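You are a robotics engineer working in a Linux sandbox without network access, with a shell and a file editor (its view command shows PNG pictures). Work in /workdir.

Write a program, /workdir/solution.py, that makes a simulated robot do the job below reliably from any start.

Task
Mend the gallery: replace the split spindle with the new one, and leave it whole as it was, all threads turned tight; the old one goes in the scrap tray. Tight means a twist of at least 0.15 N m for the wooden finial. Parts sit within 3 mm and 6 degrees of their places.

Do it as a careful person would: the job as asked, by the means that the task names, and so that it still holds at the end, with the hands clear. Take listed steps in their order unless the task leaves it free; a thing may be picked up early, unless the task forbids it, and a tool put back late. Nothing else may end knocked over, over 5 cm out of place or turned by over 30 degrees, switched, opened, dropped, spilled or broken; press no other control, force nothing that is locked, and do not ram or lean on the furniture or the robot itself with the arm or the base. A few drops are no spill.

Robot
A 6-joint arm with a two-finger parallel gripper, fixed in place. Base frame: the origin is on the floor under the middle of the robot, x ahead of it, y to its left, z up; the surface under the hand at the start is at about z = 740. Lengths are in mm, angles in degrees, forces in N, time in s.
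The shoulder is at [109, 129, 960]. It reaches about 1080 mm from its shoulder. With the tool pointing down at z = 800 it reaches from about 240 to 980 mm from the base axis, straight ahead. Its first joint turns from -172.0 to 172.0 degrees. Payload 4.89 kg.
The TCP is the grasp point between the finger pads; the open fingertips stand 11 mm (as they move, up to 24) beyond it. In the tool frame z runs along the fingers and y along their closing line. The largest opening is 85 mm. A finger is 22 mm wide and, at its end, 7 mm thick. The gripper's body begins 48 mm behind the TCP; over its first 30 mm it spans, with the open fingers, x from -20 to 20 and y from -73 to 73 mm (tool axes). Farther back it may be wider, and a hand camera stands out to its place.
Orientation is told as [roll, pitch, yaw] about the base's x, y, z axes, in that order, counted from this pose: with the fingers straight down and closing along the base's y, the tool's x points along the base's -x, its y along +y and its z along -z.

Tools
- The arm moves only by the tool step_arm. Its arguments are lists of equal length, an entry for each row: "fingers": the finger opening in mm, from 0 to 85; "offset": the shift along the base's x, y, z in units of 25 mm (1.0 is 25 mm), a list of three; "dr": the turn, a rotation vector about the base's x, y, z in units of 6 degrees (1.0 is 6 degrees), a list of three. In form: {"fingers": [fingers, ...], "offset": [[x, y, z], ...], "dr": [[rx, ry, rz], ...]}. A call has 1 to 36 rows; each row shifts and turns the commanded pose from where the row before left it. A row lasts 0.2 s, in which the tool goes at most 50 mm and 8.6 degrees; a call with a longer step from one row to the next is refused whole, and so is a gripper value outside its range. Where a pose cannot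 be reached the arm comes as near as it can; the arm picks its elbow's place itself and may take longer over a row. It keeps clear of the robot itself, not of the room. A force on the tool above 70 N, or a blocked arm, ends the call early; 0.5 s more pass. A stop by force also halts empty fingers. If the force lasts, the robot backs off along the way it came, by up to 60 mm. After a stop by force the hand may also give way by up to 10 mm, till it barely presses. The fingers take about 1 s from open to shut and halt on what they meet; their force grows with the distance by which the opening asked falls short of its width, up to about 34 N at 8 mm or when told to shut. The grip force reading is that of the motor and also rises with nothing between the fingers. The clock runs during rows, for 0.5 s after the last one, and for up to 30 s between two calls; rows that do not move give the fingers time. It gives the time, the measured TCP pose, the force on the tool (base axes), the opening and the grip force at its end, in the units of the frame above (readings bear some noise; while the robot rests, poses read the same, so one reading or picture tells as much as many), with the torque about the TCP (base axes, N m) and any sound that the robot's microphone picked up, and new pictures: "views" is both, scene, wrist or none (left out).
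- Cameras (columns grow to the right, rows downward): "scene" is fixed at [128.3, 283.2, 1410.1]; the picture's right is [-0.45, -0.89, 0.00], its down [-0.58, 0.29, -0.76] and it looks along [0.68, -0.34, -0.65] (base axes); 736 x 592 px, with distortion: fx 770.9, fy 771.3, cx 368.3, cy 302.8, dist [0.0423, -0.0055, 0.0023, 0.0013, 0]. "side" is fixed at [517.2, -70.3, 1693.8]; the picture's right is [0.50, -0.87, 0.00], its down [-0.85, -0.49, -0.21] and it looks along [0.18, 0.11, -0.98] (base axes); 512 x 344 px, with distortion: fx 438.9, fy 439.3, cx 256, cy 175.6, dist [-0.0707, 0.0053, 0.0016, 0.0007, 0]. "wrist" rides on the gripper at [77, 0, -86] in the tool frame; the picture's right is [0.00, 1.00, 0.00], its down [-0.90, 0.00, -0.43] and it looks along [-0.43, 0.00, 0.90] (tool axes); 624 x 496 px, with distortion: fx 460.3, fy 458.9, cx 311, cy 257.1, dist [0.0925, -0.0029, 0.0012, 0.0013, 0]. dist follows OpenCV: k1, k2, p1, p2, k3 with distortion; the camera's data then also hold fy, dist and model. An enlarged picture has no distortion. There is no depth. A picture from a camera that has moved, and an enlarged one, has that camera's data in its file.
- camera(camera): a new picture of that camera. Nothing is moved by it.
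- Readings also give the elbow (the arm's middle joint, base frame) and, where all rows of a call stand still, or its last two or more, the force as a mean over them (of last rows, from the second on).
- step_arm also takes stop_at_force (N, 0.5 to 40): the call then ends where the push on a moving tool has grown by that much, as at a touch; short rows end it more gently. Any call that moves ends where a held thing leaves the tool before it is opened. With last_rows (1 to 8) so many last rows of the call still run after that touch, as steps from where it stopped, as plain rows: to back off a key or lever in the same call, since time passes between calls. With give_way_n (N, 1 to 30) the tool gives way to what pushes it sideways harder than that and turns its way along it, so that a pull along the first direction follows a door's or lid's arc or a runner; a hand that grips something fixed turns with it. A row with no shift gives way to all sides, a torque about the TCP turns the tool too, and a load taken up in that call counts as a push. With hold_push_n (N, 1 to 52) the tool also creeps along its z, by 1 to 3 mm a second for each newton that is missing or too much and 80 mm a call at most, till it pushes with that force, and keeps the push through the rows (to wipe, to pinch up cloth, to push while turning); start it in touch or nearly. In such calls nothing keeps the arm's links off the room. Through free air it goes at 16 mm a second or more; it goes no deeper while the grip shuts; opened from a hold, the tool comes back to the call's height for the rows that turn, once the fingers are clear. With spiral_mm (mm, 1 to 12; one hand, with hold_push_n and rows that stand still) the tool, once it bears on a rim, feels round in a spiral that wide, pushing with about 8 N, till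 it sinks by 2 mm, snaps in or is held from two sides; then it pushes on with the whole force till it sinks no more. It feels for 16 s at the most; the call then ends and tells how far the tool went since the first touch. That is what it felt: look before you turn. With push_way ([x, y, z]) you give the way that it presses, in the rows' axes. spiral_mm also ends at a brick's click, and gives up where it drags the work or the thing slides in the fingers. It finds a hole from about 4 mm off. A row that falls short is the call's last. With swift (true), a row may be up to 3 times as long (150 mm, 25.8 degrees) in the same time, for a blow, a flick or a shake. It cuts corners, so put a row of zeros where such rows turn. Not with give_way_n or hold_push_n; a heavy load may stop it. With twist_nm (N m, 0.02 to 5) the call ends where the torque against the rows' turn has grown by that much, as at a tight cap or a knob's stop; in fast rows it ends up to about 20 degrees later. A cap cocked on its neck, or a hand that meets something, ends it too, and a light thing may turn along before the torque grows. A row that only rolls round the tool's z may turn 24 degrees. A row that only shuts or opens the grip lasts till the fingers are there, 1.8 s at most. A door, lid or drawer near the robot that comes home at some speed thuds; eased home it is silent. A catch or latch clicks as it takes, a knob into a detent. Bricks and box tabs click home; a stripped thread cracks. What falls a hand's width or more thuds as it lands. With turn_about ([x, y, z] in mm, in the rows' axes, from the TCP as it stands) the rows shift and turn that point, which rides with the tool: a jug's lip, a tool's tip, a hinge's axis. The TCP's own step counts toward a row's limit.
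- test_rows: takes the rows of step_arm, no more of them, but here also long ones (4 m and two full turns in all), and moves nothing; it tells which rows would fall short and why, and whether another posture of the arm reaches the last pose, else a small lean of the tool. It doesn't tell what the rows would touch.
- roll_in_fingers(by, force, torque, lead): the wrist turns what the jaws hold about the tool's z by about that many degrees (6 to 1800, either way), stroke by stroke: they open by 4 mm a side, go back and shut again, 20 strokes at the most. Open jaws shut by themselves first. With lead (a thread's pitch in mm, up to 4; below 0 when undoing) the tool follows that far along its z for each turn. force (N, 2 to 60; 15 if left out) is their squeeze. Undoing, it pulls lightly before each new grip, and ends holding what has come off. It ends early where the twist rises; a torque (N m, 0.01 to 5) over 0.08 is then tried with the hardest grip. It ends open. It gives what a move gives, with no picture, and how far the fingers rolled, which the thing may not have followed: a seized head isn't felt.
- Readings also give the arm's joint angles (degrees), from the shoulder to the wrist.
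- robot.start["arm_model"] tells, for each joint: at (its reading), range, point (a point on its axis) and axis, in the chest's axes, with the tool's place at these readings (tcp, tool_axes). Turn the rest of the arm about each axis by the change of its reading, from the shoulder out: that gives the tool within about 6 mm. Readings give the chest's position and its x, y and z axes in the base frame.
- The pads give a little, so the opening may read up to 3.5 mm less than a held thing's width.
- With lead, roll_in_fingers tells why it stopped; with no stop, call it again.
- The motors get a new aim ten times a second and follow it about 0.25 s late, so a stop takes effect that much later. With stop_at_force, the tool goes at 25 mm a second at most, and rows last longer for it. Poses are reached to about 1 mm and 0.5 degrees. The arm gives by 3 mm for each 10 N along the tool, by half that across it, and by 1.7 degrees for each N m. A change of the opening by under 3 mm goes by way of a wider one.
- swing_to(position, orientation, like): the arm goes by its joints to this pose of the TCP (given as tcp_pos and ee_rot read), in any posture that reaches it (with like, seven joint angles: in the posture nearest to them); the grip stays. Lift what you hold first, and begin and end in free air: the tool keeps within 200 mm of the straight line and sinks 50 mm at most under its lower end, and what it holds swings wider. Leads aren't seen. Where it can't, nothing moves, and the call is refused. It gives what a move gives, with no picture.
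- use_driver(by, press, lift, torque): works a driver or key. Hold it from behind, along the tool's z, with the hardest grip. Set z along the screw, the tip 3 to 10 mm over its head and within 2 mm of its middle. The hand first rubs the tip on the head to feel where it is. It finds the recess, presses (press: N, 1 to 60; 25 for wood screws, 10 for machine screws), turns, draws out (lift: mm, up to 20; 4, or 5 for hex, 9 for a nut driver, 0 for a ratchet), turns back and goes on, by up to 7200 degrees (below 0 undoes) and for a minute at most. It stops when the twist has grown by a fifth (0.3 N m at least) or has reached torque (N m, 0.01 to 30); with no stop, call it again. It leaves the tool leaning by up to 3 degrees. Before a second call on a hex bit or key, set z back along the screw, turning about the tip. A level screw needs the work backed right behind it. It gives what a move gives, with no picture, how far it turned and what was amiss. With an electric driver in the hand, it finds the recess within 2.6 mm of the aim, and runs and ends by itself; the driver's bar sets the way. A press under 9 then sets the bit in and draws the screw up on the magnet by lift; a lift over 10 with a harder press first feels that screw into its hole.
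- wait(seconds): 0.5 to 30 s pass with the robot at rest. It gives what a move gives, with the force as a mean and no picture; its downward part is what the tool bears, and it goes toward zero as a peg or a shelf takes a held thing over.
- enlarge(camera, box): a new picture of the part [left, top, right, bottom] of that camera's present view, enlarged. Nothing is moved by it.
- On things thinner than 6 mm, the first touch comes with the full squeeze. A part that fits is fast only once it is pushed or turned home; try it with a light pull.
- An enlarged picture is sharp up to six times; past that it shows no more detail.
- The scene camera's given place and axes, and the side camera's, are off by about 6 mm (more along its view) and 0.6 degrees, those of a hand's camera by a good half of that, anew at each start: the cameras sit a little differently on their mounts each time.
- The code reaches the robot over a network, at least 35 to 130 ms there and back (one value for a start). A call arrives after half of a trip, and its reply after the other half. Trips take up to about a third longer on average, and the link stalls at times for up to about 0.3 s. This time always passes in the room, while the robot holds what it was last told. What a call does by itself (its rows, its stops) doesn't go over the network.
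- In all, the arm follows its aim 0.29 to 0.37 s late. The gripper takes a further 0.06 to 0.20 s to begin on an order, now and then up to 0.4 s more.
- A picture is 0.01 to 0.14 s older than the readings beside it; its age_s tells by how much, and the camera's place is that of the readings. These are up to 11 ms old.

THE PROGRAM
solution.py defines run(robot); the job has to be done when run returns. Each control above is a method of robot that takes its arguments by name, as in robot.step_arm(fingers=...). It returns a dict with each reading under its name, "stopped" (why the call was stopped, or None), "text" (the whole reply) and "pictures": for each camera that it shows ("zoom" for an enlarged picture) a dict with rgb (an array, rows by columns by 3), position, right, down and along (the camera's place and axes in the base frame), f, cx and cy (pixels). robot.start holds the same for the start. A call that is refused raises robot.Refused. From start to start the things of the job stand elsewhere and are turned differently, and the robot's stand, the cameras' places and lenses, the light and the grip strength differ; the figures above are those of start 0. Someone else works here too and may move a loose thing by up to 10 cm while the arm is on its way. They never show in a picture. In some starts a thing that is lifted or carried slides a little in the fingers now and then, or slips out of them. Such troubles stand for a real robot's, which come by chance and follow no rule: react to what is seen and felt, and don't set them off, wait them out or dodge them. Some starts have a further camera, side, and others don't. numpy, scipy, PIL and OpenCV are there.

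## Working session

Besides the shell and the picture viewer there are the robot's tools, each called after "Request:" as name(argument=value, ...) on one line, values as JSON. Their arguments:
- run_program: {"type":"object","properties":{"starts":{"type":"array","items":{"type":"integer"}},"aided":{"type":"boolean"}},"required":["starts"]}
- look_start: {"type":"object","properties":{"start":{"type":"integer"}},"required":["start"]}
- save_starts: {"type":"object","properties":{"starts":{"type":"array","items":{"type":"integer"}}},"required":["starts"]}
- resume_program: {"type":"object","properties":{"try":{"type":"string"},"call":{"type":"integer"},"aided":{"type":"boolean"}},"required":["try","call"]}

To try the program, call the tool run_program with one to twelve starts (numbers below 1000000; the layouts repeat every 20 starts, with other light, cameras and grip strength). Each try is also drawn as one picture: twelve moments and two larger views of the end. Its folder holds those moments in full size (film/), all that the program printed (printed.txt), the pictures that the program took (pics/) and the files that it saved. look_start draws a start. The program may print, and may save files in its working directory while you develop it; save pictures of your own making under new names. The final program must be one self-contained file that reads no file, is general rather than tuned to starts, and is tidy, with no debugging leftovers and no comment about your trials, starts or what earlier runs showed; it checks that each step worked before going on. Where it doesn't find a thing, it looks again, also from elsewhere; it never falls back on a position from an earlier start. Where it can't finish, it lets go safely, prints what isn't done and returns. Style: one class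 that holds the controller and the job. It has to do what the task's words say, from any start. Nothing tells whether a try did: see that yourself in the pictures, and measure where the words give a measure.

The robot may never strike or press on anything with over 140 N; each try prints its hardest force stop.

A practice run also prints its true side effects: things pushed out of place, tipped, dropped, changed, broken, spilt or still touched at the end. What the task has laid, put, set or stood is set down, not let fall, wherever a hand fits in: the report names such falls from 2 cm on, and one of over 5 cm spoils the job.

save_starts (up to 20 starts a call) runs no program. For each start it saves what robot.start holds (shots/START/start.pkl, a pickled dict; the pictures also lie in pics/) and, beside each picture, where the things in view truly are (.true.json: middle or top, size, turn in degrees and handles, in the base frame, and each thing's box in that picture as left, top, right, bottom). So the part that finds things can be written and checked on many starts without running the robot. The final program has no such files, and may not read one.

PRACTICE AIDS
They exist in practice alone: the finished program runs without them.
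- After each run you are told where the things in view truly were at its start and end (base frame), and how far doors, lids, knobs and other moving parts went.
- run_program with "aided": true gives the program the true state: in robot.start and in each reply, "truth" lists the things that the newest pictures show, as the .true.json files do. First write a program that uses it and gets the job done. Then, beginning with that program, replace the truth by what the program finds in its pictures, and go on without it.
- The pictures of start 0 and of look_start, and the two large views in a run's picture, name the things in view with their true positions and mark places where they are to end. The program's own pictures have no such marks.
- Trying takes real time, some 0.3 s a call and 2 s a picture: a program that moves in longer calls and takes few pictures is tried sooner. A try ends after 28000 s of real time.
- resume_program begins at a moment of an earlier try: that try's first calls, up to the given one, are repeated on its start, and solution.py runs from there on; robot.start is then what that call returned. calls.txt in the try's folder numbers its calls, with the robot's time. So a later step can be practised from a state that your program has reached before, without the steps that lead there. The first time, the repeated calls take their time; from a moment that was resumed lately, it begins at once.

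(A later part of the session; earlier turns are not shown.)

Request:
run_program(starts=[1000,1001,1002,1003,1004,1005,1006,1007,1008,1009,1010,1011])

```text
start 1000: the program ran to its end; ended at 799 s after 419 calls; force stops 0; side effects: none; picture: runs/050_start1000/film.png
truly, at the start (base frame, mm): spindle middle [639.0, 146.0, 803.0], turned -45.0 degrees; spindle middle [491.0, 124.0, 794.0], turned -45.0 degrees; spindle middle [689.0, 95.0, 803.0], turned -45.0 degrees; spindle middle [715.0, 70.0, 803.0], turned -45.0 degrees; spindle middle [740.0, 45.0, 803.0], turned -45.0 degrees; gallery hand rail middle [689.0, 95.0, 848.0], turned -45.0 degrees; wooden finial middle [612.0, 173.0, 875.0], turned -45.0 degrees; wooden finial middle [767.0, 18.0, 875.0], turned -45.0 degrees; split spindle middle [664.0, 121.0, 803.0], turned -45.0 degrees; scrap tray top [810.0, -124.0, 744.0], turned -45.0 degrees
truly, at the end (base frame, mm): spindle middle [638.0, 146.0, 803.0], turned -45.0 degrees; spindle middle [664.0, 121.0, 803.0], turned -43.0 degrees; spindle middle [689.0, 95.0, 803.0], turned -45.0 degrees; spindle middle [715.0, 70.0, 803.0], turned -45.0 degrees; spindle middle [740.0, 45.0, 803.0], turned -45.0 degrees; gallery hand rail middle [689.0, 96.0, 848.0], turned -45.0 degrees; wooden finial middle [612.0, 173.0, 875.0], turned 101.0 degrees; wooden finial middle [767.0, 18.0, 875.0], turned 113.0 degrees; split spindle middle [807.0, -126.0, 751.0], turned -38.0 degrees; scrap tray top [810.0, -123.0, 744.0], turned -45.0 degrees; scrap tray middle [810.0, -123.0, 753.0], turned -45.0 degrees; gallery leaflet middle [908.0, 177.0, 873.0], turned -61.0 degrees
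The gallery is mended.

start 1001: the program ran to its end; ended at 817 s after 447 calls; force stops 0; side effects: none; picture: runs/050_start1001/film.png
truly, at the start (base frame, mm): spindle middle [198.0, 655.0, 803.0], turned 0.0 degrees; spindle middle [110.0, 535.0, 794.0], turned 0.0 degrees; spindle middle [270.0, 655.0, 803.0], turned 0.0 degrees; spindle middle [306.0, 655.0, 803.0], turned 0.0 degrees; spindle middle [342.0, 655.0, 803.0], turned 0.0 degrees; gallery hand rail middle [270.0, 655.0, 848.0], turned 0.0 degrees; wooden finial middle [160.0, 655.0, 875.0], turned 0.0 degrees; wooden finial middle [380.0, 655.0, 875.0], turned 0.0 degrees; split spindle middle [234.0, 655.0, 803.0], turned 0.0 degrees; scrap tray top [420.0, 569.0, 744.0], turned -86.0 degrees; scrap tray middle [420.0, 569.0, 753.0], turned -86.0 degrees
truly, at the end (base frame, mm): spindle middle [198.0, 655.0, 803.0], turned 0.0 degrees; spindle middle [234.0, 655.0, 803.0], turned 1.0 degrees; spindle middle [270.0, 655.0, 803.0], turned 0.0 degrees; spindle middle [306.0, 655.0, 803.0], turned 0.0 degrees; spindle middle [342.0, 655.0, 803.0], turned 0.0 degrees; gallery hand rail middle [270.0, 654.0, 848.0], turned 0.0 degrees; wooden finial middle [160.0, 655.0, 875.0], turned 164.0 degrees; wooden finial middle [380.0, 655.0, 875.0], turned 149.0 degrees; split spindle middle [420.0, 570.0, 751.0], turned 73.0 degrees; scrap tray top [420.0, 569.0, 744.0], turned -86.0 degrees; scrap tray middle [420.0, 569.0, 753.0], turned -86.0 degrees; gallery leaflet middle [437.0, 867.0, 873.0], turned -14.0 degrees
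Trying to screw on the left finial: the left finial slipped from the fingers
The gallery is mended.

start 1002: the program ran to its end; ended at 816 s after 416 calls; force stops 0; side effects: none; picture: runs/050_start1002/film.png
truly, at the start (base frame, mm): spindle middle [298.0, 605.0, 803.0], turned 0.0 degrees; spindle middle [210.0, 485.0, 794.0], turned 0.0 degrees; spindle middle [370.0, 605.0, 803.0], turned 0.0 degrees; spindle middle [406.0, 605.0, 803.0], turned 0.0 degrees; spindle middle [442.0, 605.0, 803.0], turned 0.0 degrees; gallery hand rail middle [370.0, 605.0, 848.0], turned 0.0 degrees; wooden finial middle [260.0, 605.0, 875.0], turned 0.0 degrees; wooden finial middle [480.0, 605.0, 875.0], turned 0.0 degrees; split spindle middle [334.0, 605.0, 803.0], turned 0.0 degrees; scrap tray top [291.0, 471.0, 744.0], turned 5.0 degrees; scrap tray middle [291.0, 471.0, 753.0], turned 5.0 degrees
truly, at the end (base frame, mm): spindle middle [298.0, 605.0, 803.0], turned 0.0 degrees; spindle middle [334.0, 605.0, 803.0], turned 0.0 degrees; spindle middle [370.0, 605.0, 803.0], turned 0.0 degrees; spindle middle [406.0, 605.0, 803.0], turned 0.0 degrees; spindle middle [442.0, 605.0, 803.0], turned 0.0 degrees; gallery hand rail middle [371.0, 605.0, 848.0], turned 0.0 degrees; wooden finial middle [260.0, 605.0, 875.0], turned 38.0 degrees; wooden finial middle [480.0, 605.0, 875.0], turned 144.0 degrees; split spindle middle [289.0, 469.0, 751.0], turned 9.0 degrees; scrap tray top [291.0, 471.0, 744.0], turned 5.0 degrees; scrap tray middle [291.0, 471.0, 753.0], turned 5.0 degrees
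The gallery is mended.

start 1003: the program ran to its end; ended at 782 s after 418 calls; force stops 0; side effects: none; picture: runs/050_start1003/film.png
truly, at the start (base frame, mm): spindle middle [639.0, 76.0, 803.0], turned -45.0 degrees; spindle middle [491.0, 53.0, 794.0], turned -45.0 degrees; spindle middle [689.0, 25.0, 803.0], turned -45.0 degrees; spindle middle [715.0, -1.0, 803.0], turned -45.0 degrees; spindle middle [740.0, -26.0, 803.0], turned -45.0 degrees; gallery hand rail middle [689.0, 25.0, 848.0], turned -45.0 degrees; wooden finial middle [612.0, 103.0, 875.0], turned -45.0 degrees; wooden finial middle [767.0, -53.0, 875.0], turned -45.0 degrees; split spindle middle [664.0, 50.0, 803.0], turned -45.0 degrees; scrap tray top [827.0, -129.0, 744.0], turned 129.0 degrees
truly, at the end (base frame, mm): spindle middle [638.0, 75.0, 803.0], turned -45.0 degrees; spindle middle [664.0, 50.0, 803.0], turned -45.0 degrees; spindle middle [689.0, 25.0, 803.0], turned -45.0 degrees; spindle middle [715.0, -1.0, 803.0], turned -45.0 degrees; spindle middle [740.0, -26.0, 803.0], turned -45.0 degrees; gallery hand rail middle [689.0, 24.0, 848.0], turned -45.0 degrees; wooden finial middle [612.0, 103.0, 875.0], turned 2.0 degrees; wooden finial middle [767.0, -53.0, 875.0], turned 91.0 degrees; split spindle middle [828.0, -133.0, 751.0], turned 127.0 degrees; scrap tray top [827.0, -129.0, 744.0], turned 129.0 degrees; scrap tray middle [827.0, -129.0, 753.0], turned 129.0 degrees; gallery leaflet middle [898.0, 103.0, 873.0], turned -40.0 degrees
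The gallery is mended.

start 1004: the program ran to its end; ended at 875 s after 467 calls; force stops 0; side effects: none; picture: runs/050_start1004/film.png
truly, at the start (base frame, mm): spindle middle [348.0, 505.0, 803.0], turned 0.0 degrees; spindle middle [260.0, 385.0, 794.0], turned 0.0 degrees; spindle middle [420.0, 505.0, 803.0], turned 0.0 degrees; spindle middle [456.0, 505.0, 803.0], turned 0.0 degrees; spindle middle [492.0, 505.0, 803.0], turned 0.0 degrees; gallery hand rail middle [420.0, 505.0, 848.0], turned 0.0 degrees; wooden finial middle [310.0, 505.0, 875.0], turned 0.0 degrees; wooden finial middle [530.0, 505.0, 875.0], turned 0.0 degrees; split spindle middle [384.0, 505.0, 803.0], turned 0.0 degrees; scrap tray top [660.0, 435.0, 744.0], turned 0.0 degrees
truly, at the end (base frame, mm): spindle middle [348.0, 505.0, 803.0], turned 0.0 degrees; spindle middle [384.0, 505.0, 803.0], turned 0.0 degrees; spindle middle [420.0, 505.0, 803.0], turned 0.0 degrees; spindle middle [456.0, 505.0, 803.0], turned 0.0 degrees; spindle middle [492.0, 505.0, 803.0], turned 0.0 degrees; gallery hand rail middle [421.0, 505.0, 848.0], turned 0.0 degrees; wooden finial middle [310.0, 505.0, 875.0], turned 151.0 degrees; wooden finial middle [530.0, 505.0, 875.0], turned -45.0 degrees; split spindle middle [661.0, 432.0, 751.0], turned 20.0 degrees; scrap tray top [660.0, 435.0, 744.0], turned 0.0 degrees; scrap tray middle [660.0, 435.0, 753.0], turned 0.0 degrees
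Trying to take off the right finial: the right finial slipped from the fingers
The gallery is mended.

start 1005: the program ran to its end; ended at 856 s after 442 calls; force stops 0; side effects: none; picture: runs/050_start1005/film.png
truly, at the start (base frame, mm): spindle middle [298.0, 705.0, 803.0], turned 0.0 degrees; spindle middle [210.0, 585.0, 794.0], turned 0.0 degrees; spindle middle [370.0, 705.0, 803.0], turned 0.0 degrees; spindle middle [406.0, 705.0, 803.0], turned 0.0 degrees; spindle middle [442.0, 705.0, 803.0], turned 0.0 degrees; gallery hand rail middle [370.0, 705.0, 848.0], turned 0.0 degrees; wooden finial middle [260.0, 705.0, 875.0], turned 0.0 degrees; wooden finial middle [480.0, 705.0, 875.0], turned 0.0 degrees; split spindle middle [334.0, 705.0, 803.0], turned 0.0 degrees; scrap tray top [610.0, 635.0, 744.0], turned 0.0 degrees
truly, at the end (base frame, mm): spindle middle [298.0, 705.0, 803.0], turned 0.0 degrees; spindle middle [334.0, 705.0, 803.0], turned 0.0 degrees; spindle middle [370.0, 705.0, 803.0], turned 0.0 degrees; spindle middle [406.0, 705.0, 803.0], turned 0.0 degrees; spindle middle [442.0, 705.0, 803.0], turned 0.0 degrees; gallery hand rail middle [370.0, 705.0, 848.0], turned 0.0 degrees; wooden finial middle [260.0, 705.0, 875.0], turned 148.0 degrees; wooden finial middle [480.0, 705.0, 875.0], turned 151.0 degrees; split spindle middle [609.0, 631.0, 751.0], turned 2.0 degrees; scrap tray top [610.0, 635.0, 744.0], turned 0.0 degrees; scrap tray middle [610.0, 635.0, 753.0], turned 0.0 degrees
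Trying to put the hand rail back: the hand rail has been moved
The gallery is mended.

start 1006: the program ran to its end; ended at 838 s after 439 calls; force stops 0; side effects: none; picture: runs/050_start1006/film.png
truly, at the start (base frame, mm): spindle middle [398.0, 705.0, 803.0], turned 0.0 degrees; spindle middle [310.0, 585.0, 794.0], turned 0.0 degrees; spindle middle [470.0, 705.0, 803.0], turned 0.0 degrees; spindle middle [506.0, 705.0, 803.0], turned 0.0 degrees; spindle middle [542.0, 705.0, 803.0], turned 0.0 degrees; gallery hand rail middle [470.0, 705.0, 848.0], turned 0.0 degrees; wooden finial middle [360.0, 705.0, 875.0], turned 0.0 degrees; wooden finial middle [580.0, 705.0, 875.0], turned 0.0 degrees; split spindle middle [434.0, 705.0, 803.0], turned 0.0 degrees; scrap tray top [710.0, 635.0, 744.0], turned 0.0 degrees
truly, at the end (base frame, mm): spindle middle [398.0, 705.0, 803.0], turned 0.0 degrees; spindle middle [434.0, 705.0, 803.0], turned 0.0 degrees; spindle middle [470.0, 705.0, 803.0], turned 0.0 degrees; spindle middle [506.0, 705.0, 803.0], turned 0.0 degrees; spindle middle [542.0, 705.0, 803.0], turned 0.0 degrees; gallery hand rail middle [470.0, 704.0, 848.0], turned 0.0 degrees; wooden finial middle [360.0, 705.0, 875.0], turned 153.0 degrees; wooden finial middle [580.0, 705.0, 875.0], turned 149.0 degrees; split spindle middle [714.0, 635.0, 751.0], turned 178.0 degrees; scrap tray top [711.0, 635.0, 744.0], turned 0.0 degrees; scrap tray middle [711.0, 635.0, 753.0], turned 0.0 degrees
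Trying to screw on the left finial: the left finial has been moved
The gallery is mended.

start 1007: the program ran to its end; ended at 848 s after 468 calls; force stops 0; side effects: none; picture: runs/050_start1007/film.png
truly, at the start (base frame, mm): spindle middle [655.0, -248.0, 803.0], turned -90.0 degrees; spindle middle [535.0, -160.0, 794.0], turned -90.0 degrees; spindle middle [655.0, -320.0, 803.0], turned -90.0 degrees; spindle middle [655.0, -356.0, 803.0], turned -90.0 degrees; spindle middle [655.0, -392.0, 803.0], turned -90.0 degrees; gallery hand rail middle [655.0, -320.0, 848.0], turned -90.0 degrees; wooden finial middle [655.0, -210.0, 875.0], turned -90.0 degrees; wooden finial middle [655.0, -430.0, 875.0], turned -90.0 degrees; split spindle middle [655.0, -284.0, 803.0], turned -90.0 degrees; scrap tray top [585.0, -560.0, 744.0], turned -90.0 degrees
truly, at the end (base frame, mm): spindle middle [655.0, -248.0, 803.0], turned -90.0 degrees; spindle middle [655.0, -284.0, 803.0], turned -90.0 degrees; spindle middle [655.0, -320.0, 803.0], turned -90.0 degrees; spindle middle [655.0, -356.0, 803.0], turned -90.0 degrees; spindle middle [655.0, -392.0, 803.0], turned -90.0 degrees; gallery hand rail middle [655.0, -320.0, 848.0], turned -90.0 degrees; wooden finial middle [655.0, -210.0, 875.0], turned 63.0 degrees; wooden finial middle [655.0, -430.0, 875.0], turned 59.0 degrees; split spindle middle [584.0, -570.0, 751.0], turned 89.0 degrees; scrap tray top [585.0, -560.0, 744.0], turned -90.0 degrees; gallery leaflet middle [838.0, -348.0, 873.0], turned -80.0 degrees; scrap tray middle [585.0, -560.0, 753.0], turned -90.0 degrees
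Trying to put the hand rail back: the hand rail slipped from the fingers
Trying to put the hand rail back: the hand rail slipped from the fingers
The gallery is mended.

start 1008: the program ran to its end; ended at 824 s after 420 calls; force stops 0; side effects: none; picture: runs/050_start1008/film.png
truly, at the start (base frame, mm): spindle middle [709.0, 217.0, 803.0], turned -45.0 degrees; spindle middle [562.0, 194.0, 794.0], turned -45.0 degrees; spindle middle [760.0, 166.0, 803.0], turned -45.0 degrees; spindle middle [786.0, 141.0, 803.0], turned -45.0 degrees; spindle middle [811.0, 115.0, 803.0], turned -45.0 degrees; gallery hand rail middle [760.0, 166.0, 848.0], turned -45.0 degrees; wooden finial middle [682.0, 244.0, 875.0], turned -45.0 degrees; wooden finial middle [838.0, 88.0, 875.0], turned -45.0 degrees; split spindle middle [735.0, 192.0, 803.0], turned -45.0 degrees; scrap tray top [880.0, -53.0, 744.0], turned -45.0 degrees
truly, at the end (base frame, mm): spindle middle [709.0, 217.0, 803.0], turned -45.0 degrees; spindle middle [735.0, 192.0, 803.0], turned -43.0 degrees; spindle middle [760.0, 166.0, 803.0], turned -45.0 degrees; spindle middle [786.0, 141.0, 803.0], turned -45.0 degrees; spindle middle [811.0, 115.0, 803.0], turned -45.0 degrees; gallery hand rail middle [760.0, 166.0, 848.0], turned -45.0 degrees; wooden finial middle [682.0, 244.0, 875.0], turned 107.0 degrees; wooden finial middle [838.0, 88.0, 875.0], turned 114.0 degrees; split spindle middle [879.0, -54.0, 751.0], turned 116.0 degrees; scrap tray top [881.0, -53.0, 744.0], turned -45.0 degrees; scrap tray middle [881.0, -53.0, 753.0], turned -45.0 degrees; gallery leaflet middle [979.0, 281.0, 873.0], turned -28.0 degrees
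The gallery is mended.

start 1009: the program ran to its end; ended at 817 s after 412 calls; force stops 0; side effects: none; picture: runs/050_start1009/film.png
truly, at the start (base frame, mm): spindle middle [348.0, 605.0, 803.0], turned 0.0 degrees; spindle middle [260.0, 485.0, 794.0], turned 0.0 degrees; spindle middle [420.0, 605.0, 803.0], turned 0.0 degrees; spindle middle [456.0, 605.0, 803.0], turned 0.0 degrees; spindle middle [492.0, 605.0, 803.0], turned 0.0 degrees; gallery hand rail middle [420.0, 605.0, 848.0], turned 0.0 degrees; wooden finial middle [310.0, 605.0, 875.0], turned 0.0 degrees; wooden finial middle [530.0, 605.0, 875.0], turned 0.0 degrees; split spindle middle [384.0, 605.0, 803.0], turned 0.0 degrees; scrap tray top [422.0, 487.0, 744.0], turned 100.0 degrees; scrap tray middle [422.0, 487.0, 753.0], turned 100.0 degrees
truly, at the end (base frame, mm): spindle middle [348.0, 605.0, 803.0], turned 0.0 degrees; spindle middle [384.0, 605.0, 803.0], turned -1.0 degrees; spindle middle [420.0, 605.0, 803.0], turned 0.0 degrees; spindle middle [456.0, 605.0, 803.0], turned 0.0 degrees; spindle middle [492.0, 605.0, 803.0], turned 0.0 degrees; gallery hand rail middle [419.0, 605.0, 848.0], turned 0.0 degrees; wooden finial middle [310.0, 605.0, 875.0], turned 58.0 degrees; wooden finial middle [530.0, 605.0, 875.0], turned 52.0 degrees; split spindle middle [419.0, 487.0, 751.0], turned -62.0 degrees; scrap tray top [422.0, 487.0, 744.0], turned 100.0 degrees; scrap tray middle [422.0, 487.0, 753.0], turned 100.0 degrees
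The gallery is mended.

start 1010: the program ran to its end; ended at 810 s after 418 calls; force stops 0; side effects: none; picture: runs/050_start1010/film.png
truly, at the start (base frame, mm): spindle middle [655.0, -248.0, 803.0], turned -90.0 degrees; spindle middle [535.0, -160.0, 794.0], turned -90.0 degrees; spindle middle [655.0, -320.0, 803.0], turned -90.0 degrees; spindle middle [655.0, -356.0, 803.0], turned -90.0 degrees; spindle middle [655.0, -392.0, 803.0], turned -90.0 degrees; gallery hand rail middle [655.0, -320.0, 848.0], turned -90.0 degrees; wooden finial middle [655.0, -210.0, 875.0], turned -90.0 degrees; wooden finial middle [655.0, -430.0, 875.0], turned -90.0 degrees; split spindle middle [655.0, -284.0, 803.0], turned -90.0 degrees; scrap tray top [585.0, -560.0, 744.0], turned -90.0 degrees
truly, at the end (base frame, mm): spindle middle [655.0, -248.0, 803.0], turned -90.0 degrees; spindle middle [655.0, -284.0, 803.0], turned -88.0 degrees; spindle middle [655.0, -320.0, 803.0], turned -90.0 degrees; spindle middle [655.0, -356.0, 803.0], turned -90.0 degrees; spindle middle [655.0, -392.0, 803.0], turned -90.0 degrees; gallery hand rail middle [655.0, -320.0, 848.0], turned -90.0 degrees; wooden finial middle [655.0, -210.0, 875.0], turned 38.0 degrees; wooden finial middle [655.0, -430.0, 875.0], turned 55.0 degrees; split spindle middle [583.0, -550.0, 751.0], turned -90.0 degrees; scrap tray top [585.0, -560.0, 744.0], turned -90.0 degrees; scrap tray middle [585.0, -560.0, 753.0], turned -90.0 degrees; gallery leaflet middle [873.0, -404.0, 873.0], turned -106.0 degrees
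The gallery is mended.

start 1011: the program ran to its end; ended at 812 s after 418 calls; force stops 0; side effects: none; picture: runs/050_start1011/film.png
truly, at the start (base frame, mm): spindle middle [248.0, 555.0, 803.0], turned 0.0 degrees; spindle middle [160.0, 435.0, 794.0], turned 0.0 degrees; spindle middle [320.0, 555.0, 803.0], turned 0.0 degrees; spindle middle [356.0, 555.0, 803.0], turned 0.0 degrees; spindle middle [392.0, 555.0, 803.0], turned 0.0 degrees; gallery hand rail middle [320.0, 555.0, 848.0], turned 0.0 degrees; wooden finial middle [210.0, 555.0, 875.0], turned 0.0 degrees; wooden finial middle [430.0, 555.0, 875.0], turned 0.0 degrees; split spindle middle [284.0, 555.0, 803.0], turned 0.0 degrees; scrap tray top [560.0, 485.0, 744.0], turned 0.0 degrees
truly, at the end (base frame, mm): spindle middle [248.0, 555.0, 803.0], turned 0.0 degrees; spindle middle [284.0, 555.0, 803.0], turned 0.0 degrees; spindle middle [320.0, 555.0, 803.0], turned 0.0 degrees; spindle middle [356.0, 555.0, 803.0], turned 0.0 degrees; spindle middle [392.0, 555.0, 803.0], turned 0.0 degrees; gallery hand rail middle [320.0, 555.0, 848.0], turned 0.0 degrees; wooden finial middle [210.0, 555.0, 875.0], turned 156.0 degrees; wooden finial middle [430.0, 555.0, 875.0], turned 152.0 degrees; split spindle middle [571.0, 483.0, 751.0], turned 180.0 degrees; scrap tray top [560.0, 485.0, 744.0], turned 0.0 degrees; scrap tray middle [560.0, 485.0, 753.0], turned 0.0 degrees
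The gallery is mended.
```

View /workdir/runs/050_start1007/film.png

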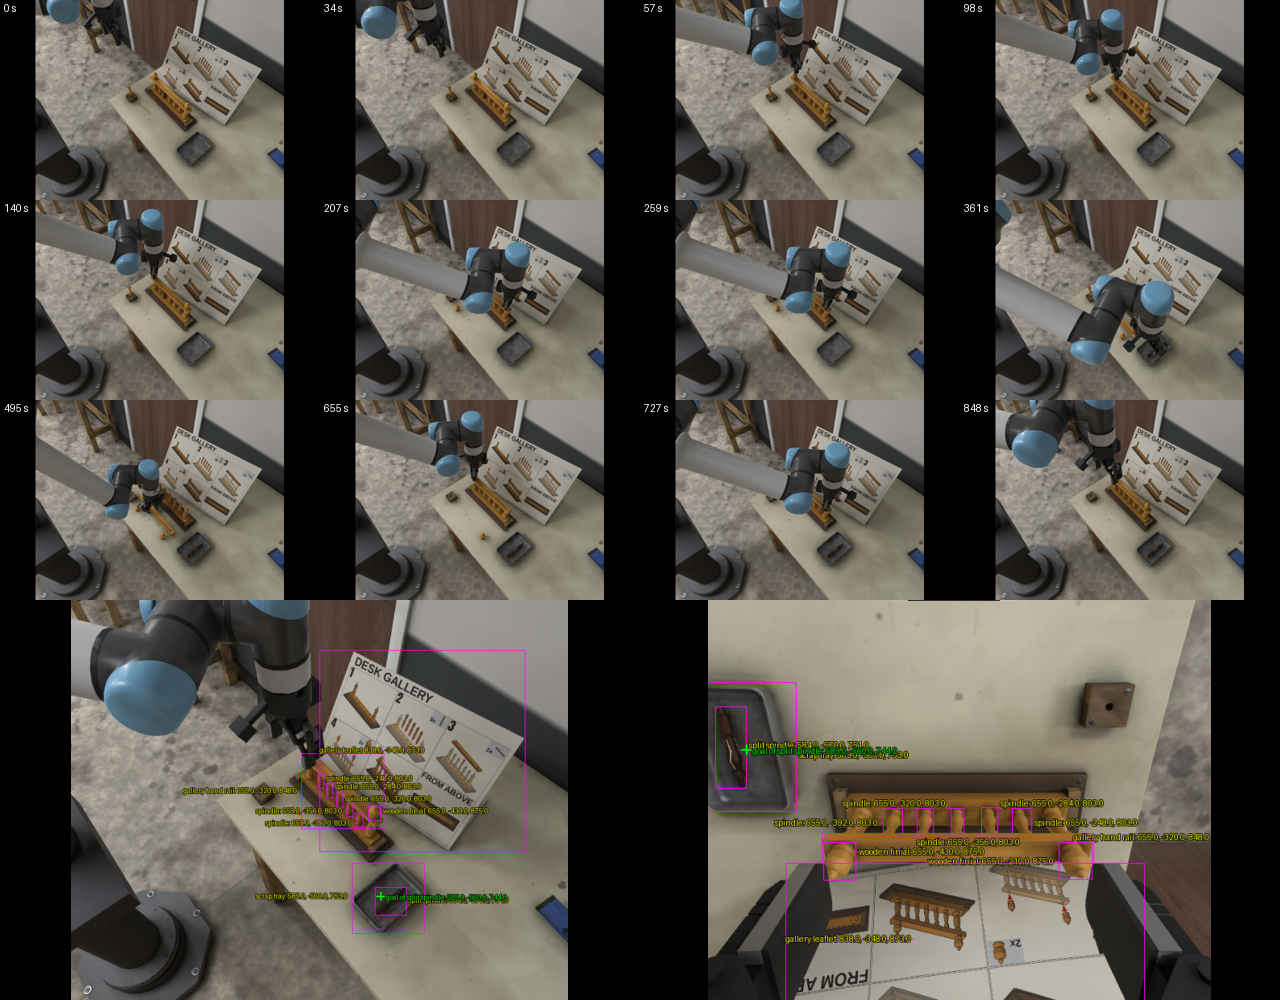

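Request:
run_program(starts=[1012,1013,1014,1015,1016,1017,1018,1019])

```text
start 1012: the program ran to its end; ended at 1000 s after 549 calls; force stops 0; side effects: none; picture: runs/051_start1012/film.png
truly, at the start (base frame, mm): spindle middle [505.0, -348.0, 803.0], turned -90.0 degrees; spindle middle [385.0, -260.0, 794.0], turned -90.0 degrees; spindle middle [505.0, -420.0, 803.0], turned -90.0 degrees; spindle middle [505.0, -456.0, 803.0], turned -90.0 degrees; spindle middle [505.0, -492.0, 803.0], turned -90.0 degrees; gallery hand rail middle [505.0, -420.0, 848.0], turned -90.0 degrees; wooden finial middle [505.0, -310.0, 875.0], turned -90.0 degrees; wooden finial middle [505.0, -530.0, 875.0], turned -90.0 degrees; split spindle middle [505.0, -384.0, 803.0], turned -90.0 degrees; scrap tray top [393.0, -477.0, 744.0], turned -14.0 degrees; scrap tray middle [393.0, -477.0, 753.0], turned -14.0 degrees
truly, at the end (base frame, mm): spindle middle [505.0, -348.0, 803.0], turned -90.0 degrees; spindle middle [505.0, -384.0, 803.0], turned -90.0 degrees; spindle middle [505.0, -420.0, 803.0], turned -89.0 degrees; spindle middle [505.0, -456.0, 803.0], turned -90.0 degrees; spindle middle [505.0, -492.0, 803.0], turned -90.0 degrees; gallery hand rail middle [505.0, -419.0, 848.0], turned -90.0 degrees; wooden finial middle [505.0, -310.0, 875.0], turned 48.0 degrees; wooden finial middle [505.0, -530.0, 875.0], turned 66.0 degrees; split spindle middle [382.0, -476.0, 751.0], turned -11.0 degrees; scrap tray top [390.0, -478.0, 744.0], turned -12.0 degrees; scrap tray middle [390.0, -478.0, 753.0], turned -12.0 degrees; gallery leaflet middle [726.0, -543.0, 873.0], turned -94.0 degrees
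Trying to take off the hand rail: the hand rail slipped from the fingers
Trying to screw on the right finial: the right finial has been moved
The gallery is mended.

start 1013: the program ran to its end; ended at 812 s after 419 calls; force stops 0; side effects: none; picture: runs/051_start1013/film.png
truly, at the start (base frame, mm): spindle middle [298.0, 655.0, 803.0], turned 0.0 degrees; spindle middle [210.0, 535.0, 794.0], turned 0.0 degrees; spindle middle [370.0, 655.0, 803.0], turned 0.0 degrees; spindle middle [406.0, 655.0, 803.0], turned 0.0 degrees; spindle middle [442.0, 655.0, 803.0], turned 0.0 degrees; gallery hand rail middle [370.0, 655.0, 848.0], turned 0.0 degrees; wooden finial middle [260.0, 655.0, 875.0], turned 0.0 degrees; wooden finial middle [480.0, 655.0, 875.0], turned 0.0 degrees; split spindle middle [334.0, 655.0, 803.0], turned 0.0 degrees; scrap tray top [610.0, 585.0, 744.0], turned 0.0 degrees
truly, at the end (base frame, mm): spindle middle [298.0, 655.0, 803.0], turned 0.0 degrees; spindle middle [334.0, 655.0, 803.0], turned 0.0 degrees; spindle middle [370.0, 655.0, 803.0], turned 0.0 degrees; spindle middle [406.0, 655.0, 803.0], turned 0.0 degrees; spindle middle [442.0, 655.0, 803.0], turned 0.0 degrees; gallery hand rail middle [370.0, 655.0, 848.0], turned 0.0 degrees; wooden finial middle [260.0, 655.0, 875.0], turned 151.0 degrees; wooden finial middle [480.0, 655.0, 875.0], turned 146.0 degrees; split spindle middle [611.0, 583.0, 751.0], turned 156.0 degrees; scrap tray top [610.0, 585.0, 744.0], turned 0.0 degrees; scrap tray middle [610.0, 585.0, 753.0], turned 0.0 degrees
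The gallery is mended.

start 1014: the program ran to its end; ended at 825 s after 424 calls; force stops 0; side effects: none; picture: runs/051_start1014/film.png
truly, at the start (base frame, mm): spindle middle [709.0, 217.0, 803.0], turned -45.0 degrees; spindle middle [562.0, 194.0, 794.0], turned -45.0 degrees; spindle middle [760.0, 166.0, 803.0], turned -45.0 degrees; spindle middle [786.0, 141.0, 803.0], turned -45.0 degrees; spindle middle [811.0, 115.0, 803.0], turned -45.0 degrees; gallery hand rail middle [760.0, 166.0, 848.0], turned -45.0 degrees; wooden finial middle [682.0, 244.0, 875.0], turned -45.0 degrees; wooden finial middle [838.0, 88.0, 875.0], turned -45.0 degrees; split spindle middle [735.0, 192.0, 803.0], turned -45.0 degrees; scrap tray top [880.0, -53.0, 744.0], turned -45.0 degrees
truly, at the end (base frame, mm): spindle middle [709.0, 217.0, 803.0], turned -45.0 degrees; spindle middle [735.0, 192.0, 803.0], turned -43.0 degrees; spindle middle [760.0, 166.0, 803.0], turned -45.0 degrees; spindle middle [786.0, 141.0, 803.0], turned -45.0 degrees; spindle middle [811.0, 115.0, 803.0], turned -45.0 degrees; gallery hand rail middle [761.0, 166.0, 848.0], turned -45.0 degrees; wooden finial middle [682.0, 244.0, 875.0], turned 169.0 degrees; wooden finial middle [838.0, 88.0, 875.0], turned 105.0 degrees; split spindle middle [881.0, -58.0, 751.0], turned 134.0 degrees; scrap tray top [881.0, -53.0, 744.0], turned -45.0 degrees; scrap tray middle [881.0, -53.0, 753.0], turned -45.0 degrees
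The gallery is mended.

start 1015: the program ran to its end; ended at 879 s after 486 calls; force stops 0; side effects: none; picture: runs/051_start1015/film.png
truly, at the start (base frame, mm): spindle middle [359.0, -639.0, 803.0], turned -135.0 degrees; spindle middle [336.0, -491.0, 794.0], turned -135.0 degrees; spindle middle [308.0, -689.0, 803.0], turned -135.0 degrees; spindle middle [282.0, -715.0, 803.0], turned -135.0 degrees; spindle middle [257.0, -740.0, 803.0], turned -135.0 degrees; gallery hand rail middle [308.0, -689.0, 848.0], turned -135.0 degrees; wooden finial middle [385.0, -612.0, 875.0], turned -135.0 degrees; wooden finial middle [230.0, -767.0, 875.0], turned -135.0 degrees; split spindle middle [333.0, -664.0, 803.0], turned -135.0 degrees; scrap tray top [88.0, -810.0, 744.0], turned -135.0 degrees; gallery leaflet middle [430.0, -865.0, 873.0], turned -123.0 degrees
truly, at the end (base frame, mm): spindle middle [359.0, -638.0, 803.0], turned -135.0 degrees; spindle middle [333.0, -664.0, 803.0], turned -134.0 degrees; spindle middle [308.0, -689.0, 803.0], turned -135.0 degrees; spindle middle [282.0, -715.0, 803.0], turned -135.0 degrees; spindle middle [257.0, -740.0, 803.0], turned -135.0 degrees; gallery hand rail middle [308.0, -689.0, 848.0], turned -135.0 degrees; wooden finial middle [385.0, -612.0, 875.0], turned 18.0 degrees; wooden finial middle [103.0, -615.0, 752.0], turned 44.0 degrees; split spindle middle [82.0, -813.0, 751.0], turned 44.0 degrees; scrap tray top [89.0, -810.0, 744.0], turned -135.0 degrees; scrap tray middle [89.0, -810.0, 753.0], turned -135.0 degrees; gallery leaflet middle [430.0, -865.0, 873.0], turned -123.0 degrees
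Trying to take off the hand rail: the hand rail slipped from the fingers
Trying to screw on the right finial: a move fell short: None
Trying to screw on the right finial: a move fell short: None
Trying to screw on the right finial: a move fell short: None
Trying to back off: a move fell short: None
Trying to screw on the right finial: a move fell short: None
Trying to screw on the right finial: a move fell short: None
Trying to have the split spindle in the tray: a move fell short: None
Trying to have the split spindle in the tray: a move fell short: None
Trying to have the split spindle in the tray: a move fell short: None
Trying to have the split spindle in the tray: a move fell short: None
Trying to have the split spindle in the tray: a move fell short: None
Not done: screw on the right finial; have the split spindle in the tray

start 1016: the program ran to its end; ended at 813 s after 419 calls; force stops 0; side effects: none; picture: runs/051_start1016/film.png
truly, at the start (base frame, mm): spindle middle [605.0, -198.0, 803.0], turned -90.0 degrees; spindle middle [485.0, -110.0, 794.0], turned -90.0 degrees; spindle middle [605.0, -270.0, 803.0], turned -90.0 degrees; spindle middle [605.0, -306.0, 803.0], turned -90.0 degrees; spindle middle [605.0, -342.0, 803.0], turned -90.0 degrees; gallery hand rail middle [605.0, -270.0, 848.0], turned -90.0 degrees; wooden finial middle [605.0, -160.0, 875.0], turned -90.0 degrees; wooden finial middle [605.0, -380.0, 875.0], turned -90.0 degrees; split spindle middle [605.0, -234.0, 803.0], turned -90.0 degrees; scrap tray top [509.0, -409.0, 744.0], turned 3.0 degrees; scrap tray middle [509.0, -409.0, 753.0], turned 3.0 degrees; gallery leaflet middle [838.0, -395.0, 873.0], turned -97.0 degrees
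truly, at the end (base frame, mm): spindle middle [605.0, -198.0, 803.0], turned -90.0 degrees; spindle middle [605.0, -234.0, 803.0], turned -88.0 degrees; spindle middle [605.0, -270.0, 803.0], turned -90.0 degrees; spindle middle [605.0, -306.0, 803.0], turned -90.0 degrees; spindle middle [605.0, -342.0, 803.0], turned -90.0 degrees; gallery hand rail middle [605.0, -269.0, 848.0], turned -90.0 degrees; wooden finial middle [605.0, -160.0, 875.0], turned 37.0 degrees; wooden finial middle [605.0, -380.0, 875.0], turned 58.0 degrees; split spindle middle [508.0, -408.0, 751.0], turned -8.0 degrees; scrap tray top [509.0, -409.0, 744.0], turned 3.0 degrees; scrap tray middle [509.0, -409.0, 753.0], turned 3.0 degrees; gallery leaflet middle [838.0, -395.0, 873.0], turned -97.0 degrees
The gallery is mended.

start 1017: the program ran to its end; ended at 809 s after 434 calls; force stops 0; side effects: none; picture: runs/051_start1017/film.png
truly, at the start (base frame, mm): spindle middle [248.0, 605.0, 803.0], turned 0.0 degrees; spindle middle [160.0, 485.0, 794.0], turned 0.0 degrees; spindle middle [320.0, 605.0, 803.0], turned 0.0 degrees; spindle middle [356.0, 605.0, 803.0], turned 0.0 degrees; spindle middle [392.0, 605.0, 803.0], turned 0.0 degrees; gallery hand rail middle [320.0, 605.0, 848.0], turned 0.0 degrees; wooden finial middle [210.0, 605.0, 875.0], turned 0.0 degrees; wooden finial middle [430.0, 605.0, 875.0], turned 0.0 degrees; split spindle middle [284.0, 605.0, 803.0], turned 0.0 degrees; scrap tray top [288.0, 448.0, 744.0], turned -83.0 degrees; scrap tray middle [288.0, 448.0, 753.0], turned -83.0 degrees
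truly, at the end (base frame, mm): spindle middle [248.0, 605.0, 803.0], turned 0.0 degrees; spindle middle [284.0, 605.0, 803.0], turned 0.0 degrees; spindle middle [320.0, 605.0, 803.0], turned 0.0 degrees; spindle middle [356.0, 605.0, 803.0], turned 0.0 degrees; spindle middle [392.0, 605.0, 803.0], turned 0.0 degrees; gallery hand rail middle [320.0, 605.0, 848.0], turned 0.0 degrees; wooden finial middle [210.0, 605.0, 875.0], turned 145.0 degrees; wooden finial middle [430.0, 605.0, 875.0], turned 57.0 degrees; split spindle middle [291.0, 448.0, 751.0], turned -125.0 degrees; scrap tray top [288.0, 448.0, 744.0], turned -83.0 degrees; scrap tray middle [288.0, 448.0, 753.0], turned -83.0 degrees
Trying to screw on the left finial: the left finial has been moved
The gallery is mended.

start 1018: the program ran to its end; ended at 756 s after 414 calls; force stops 0; side effects: none; picture: runs/051_start1018/film.png
truly, at the start (base frame, mm): spindle middle [298.0, 655.0, 803.0], turned 0.0 degrees; spindle middle [210.0, 535.0, 794.0], turned 0.0 degrees; spindle middle [370.0, 655.0, 803.0], turned 0.0 degrees; spindle middle [406.0, 655.0, 803.0], turned 0.0 degrees; spindle middle [442.0, 655.0, 803.0], turned 0.0 degrees; gallery hand rail middle [370.0, 655.0, 848.0], turned 0.0 degrees; wooden finial middle [260.0, 655.0, 875.0], turned 0.0 degrees; wooden finial middle [480.0, 655.0, 875.0], turned 0.0 degrees; split spindle middle [334.0, 655.0, 803.0], turned 0.0 degrees; scrap tray top [610.0, 585.0, 744.0], turned 0.0 degrees
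truly, at the end (base frame, mm): spindle middle [298.0, 655.0, 803.0], turned 0.0 degrees; spindle middle [334.0, 655.0, 803.0], turned 0.0 degrees; spindle middle [370.0, 655.0, 803.0], turned 0.0 degrees; spindle middle [406.0, 655.0, 803.0], turned 0.0 degrees; spindle middle [442.0, 655.0, 803.0], turned 0.0 degrees; gallery hand rail middle [370.0, 654.0, 848.0], turned 0.0 degrees; wooden finial middle [260.0, 655.0, 875.0], turned 158.0 degrees; wooden finial middle [480.0, 655.0, 875.0], turned 149.0 degrees; split spindle middle [613.0, 582.0, 751.0], turned -180.0 degrees; scrap tray top [610.0, 585.0, 744.0], turned 0.0 degrees; scrap tray middle [610.0, 585.0, 753.0], turned 0.0 degrees; gallery leaflet middle [449.0, 877.0, 873.0], turned -12.0 degrees
The gallery is mended.

start 1019: the program ran to its end; ended at 776 s after 416 calls; force stops 0; side effects: none; picture: runs/051_start1019/film.png
truly, at the start (base frame, mm): spindle middle [398.0, 605.0, 803.0], turned 0.0 degrees; spindle middle [310.0, 485.0, 794.0], turned 0.0 degrees; spindle middle [470.0, 605.0, 803.0], turned 0.0 degrees; spindle middle [506.0, 605.0, 803.0], turned 0.0 degrees; spindle middle [542.0, 605.0, 803.0], turned 0.0 degrees; gallery hand rail middle [470.0, 605.0, 848.0], turned 0.0 degrees; wooden finial middle [360.0, 605.0, 875.0], turned 0.0 degrees; wooden finial middle [580.0, 605.0, 875.0], turned 0.0 degrees; split spindle middle [434.0, 605.0, 803.0], turned 0.0 degrees; scrap tray top [710.0, 535.0, 744.0], turned 0.0 degrees
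truly, at the end (base frame, mm): spindle middle [398.0, 605.0, 803.0], turned 0.0 degrees; spindle middle [434.0, 605.0, 803.0], turned 0.0 degrees; spindle middle [470.0, 605.0, 803.0], turned 0.0 degrees; spindle middle [506.0, 605.0, 803.0], turned 0.0 degrees; spindle middle [542.0, 605.0, 803.0], turned 0.0 degrees; gallery hand rail middle [471.0, 604.0, 848.0], turned 0.0 degrees; wooden finial middle [360.0, 605.0, 875.0], turned 150.0 degrees; wooden finial middle [580.0, 605.0, 875.0], turned 151.0 degrees; split spindle middle [711.0, 531.0, 751.0], turned 178.0 degrees; scrap tray top [710.0, 535.0, 744.0], turned 0.0 degrees; scrap tray middle [710.0, 535.0, 753.0], turned 0.0 degrees; gallery leaflet middle [516.0, 845.0, 873.0], turned 11.0 degrees
The gallery is mended.
```

```bash
cd /workdir; ls runs/051_start1015 runs/051_start1015/pics | head -12; ls runs/051_start1015/pics | tail -12; wc -l runs/051_start1015/calls.txt; tail -100 runs/051_start1015/calls.txt | awk '{printf "%s:%s:%s ",$1,$2,substr($4,1,4)}'; echo; tail -1 runs/051_start1015/calls.txt
```

```text
runs/051_start1015:
calls.txt
film
film.png
pics
printed.txt
solution.py

runs/051_start1015/pics:
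000_scene.json
000_scene.png
000_side.json
506_wrist.json
506_wrist.png
513_wrist.json
513_wrist.png
516_wrist.json
516_wrist.png
518_wrist.json
518_wrist.png
520_wrist.json
520_wrist.png
539_wrist.json
539_wrist.png
486 runs/051_start1015/calls.txt
387:686.8:step 388:688.5:step 389:692.1:step 390:693.0:step 391:694.4:step 392:698.0:step 393:699.3:step 394:702.9:step 395:704.3:step 396:707.9:step 397:709.1:step 398:712.6:step 399:714.0:step 400:716.5:step 401:717.9:step 402:718.8:step 403:720.0:step 404:735.2:roll 405:737.2:step 406:750.2:roll 407:751.4:step 408:764.8:roll 409:766.0:step 410:767.5:step 411:770.1:step 412:771.3:step 413:771.4:came 414:772.8:step 415:772.8:came 416:773.9:step 417:776.3:step 418:776.4:came 419:777.9:step 420:779.9:step 421:779.9:came 422:781.4:step 423:781.4:came 424:782.9:step 425:782.9:came 426:785.5:step 427:789.8:step 428:790.8:step 429:792.1:step 430:794.7:step 431:798.9:step 432:800.3:step 433:800.3:came 434:802.3:step 435:804.5:step 436:804.5:came 437:806.2:step 438:806.2:came 439:807.7:step 440:807.7:came 441:810.4:step 442:814.5:step 443:815.8:step 444:818.4:step 445:822.4:step 446:823.8:step 447:823.9:came 448:825.5:step 449:827.7:step 450:827.8:came 451:829.4:step 452:829.5:came 453:830.9:step 454:831.0:came 455:834.0:step 456:838.0:step 457:839.4:step 458:841.0:step 459:845.0:step 460:846.2:step 461:846.2:came 462:847.9:step 463:850.1:step 464:850.2:came 465:851.8:step 466:851.9:came 467:853.3:step 468:853.4:came 469:856.4:step 470:860.5:step 471:861.6:step 472:863.1:step 473:864.0:step 474:865.1:step 475:866.0:step 476:867.0:step 477:868.0:step 478:869.0:step 479:870.0:step 480:871.0:step 481:872.0:step 482:873.0:step 483:874.0:step 484:875.6:step 485:879.2:step 486:879.2:came 
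486 879.2 s camera
```

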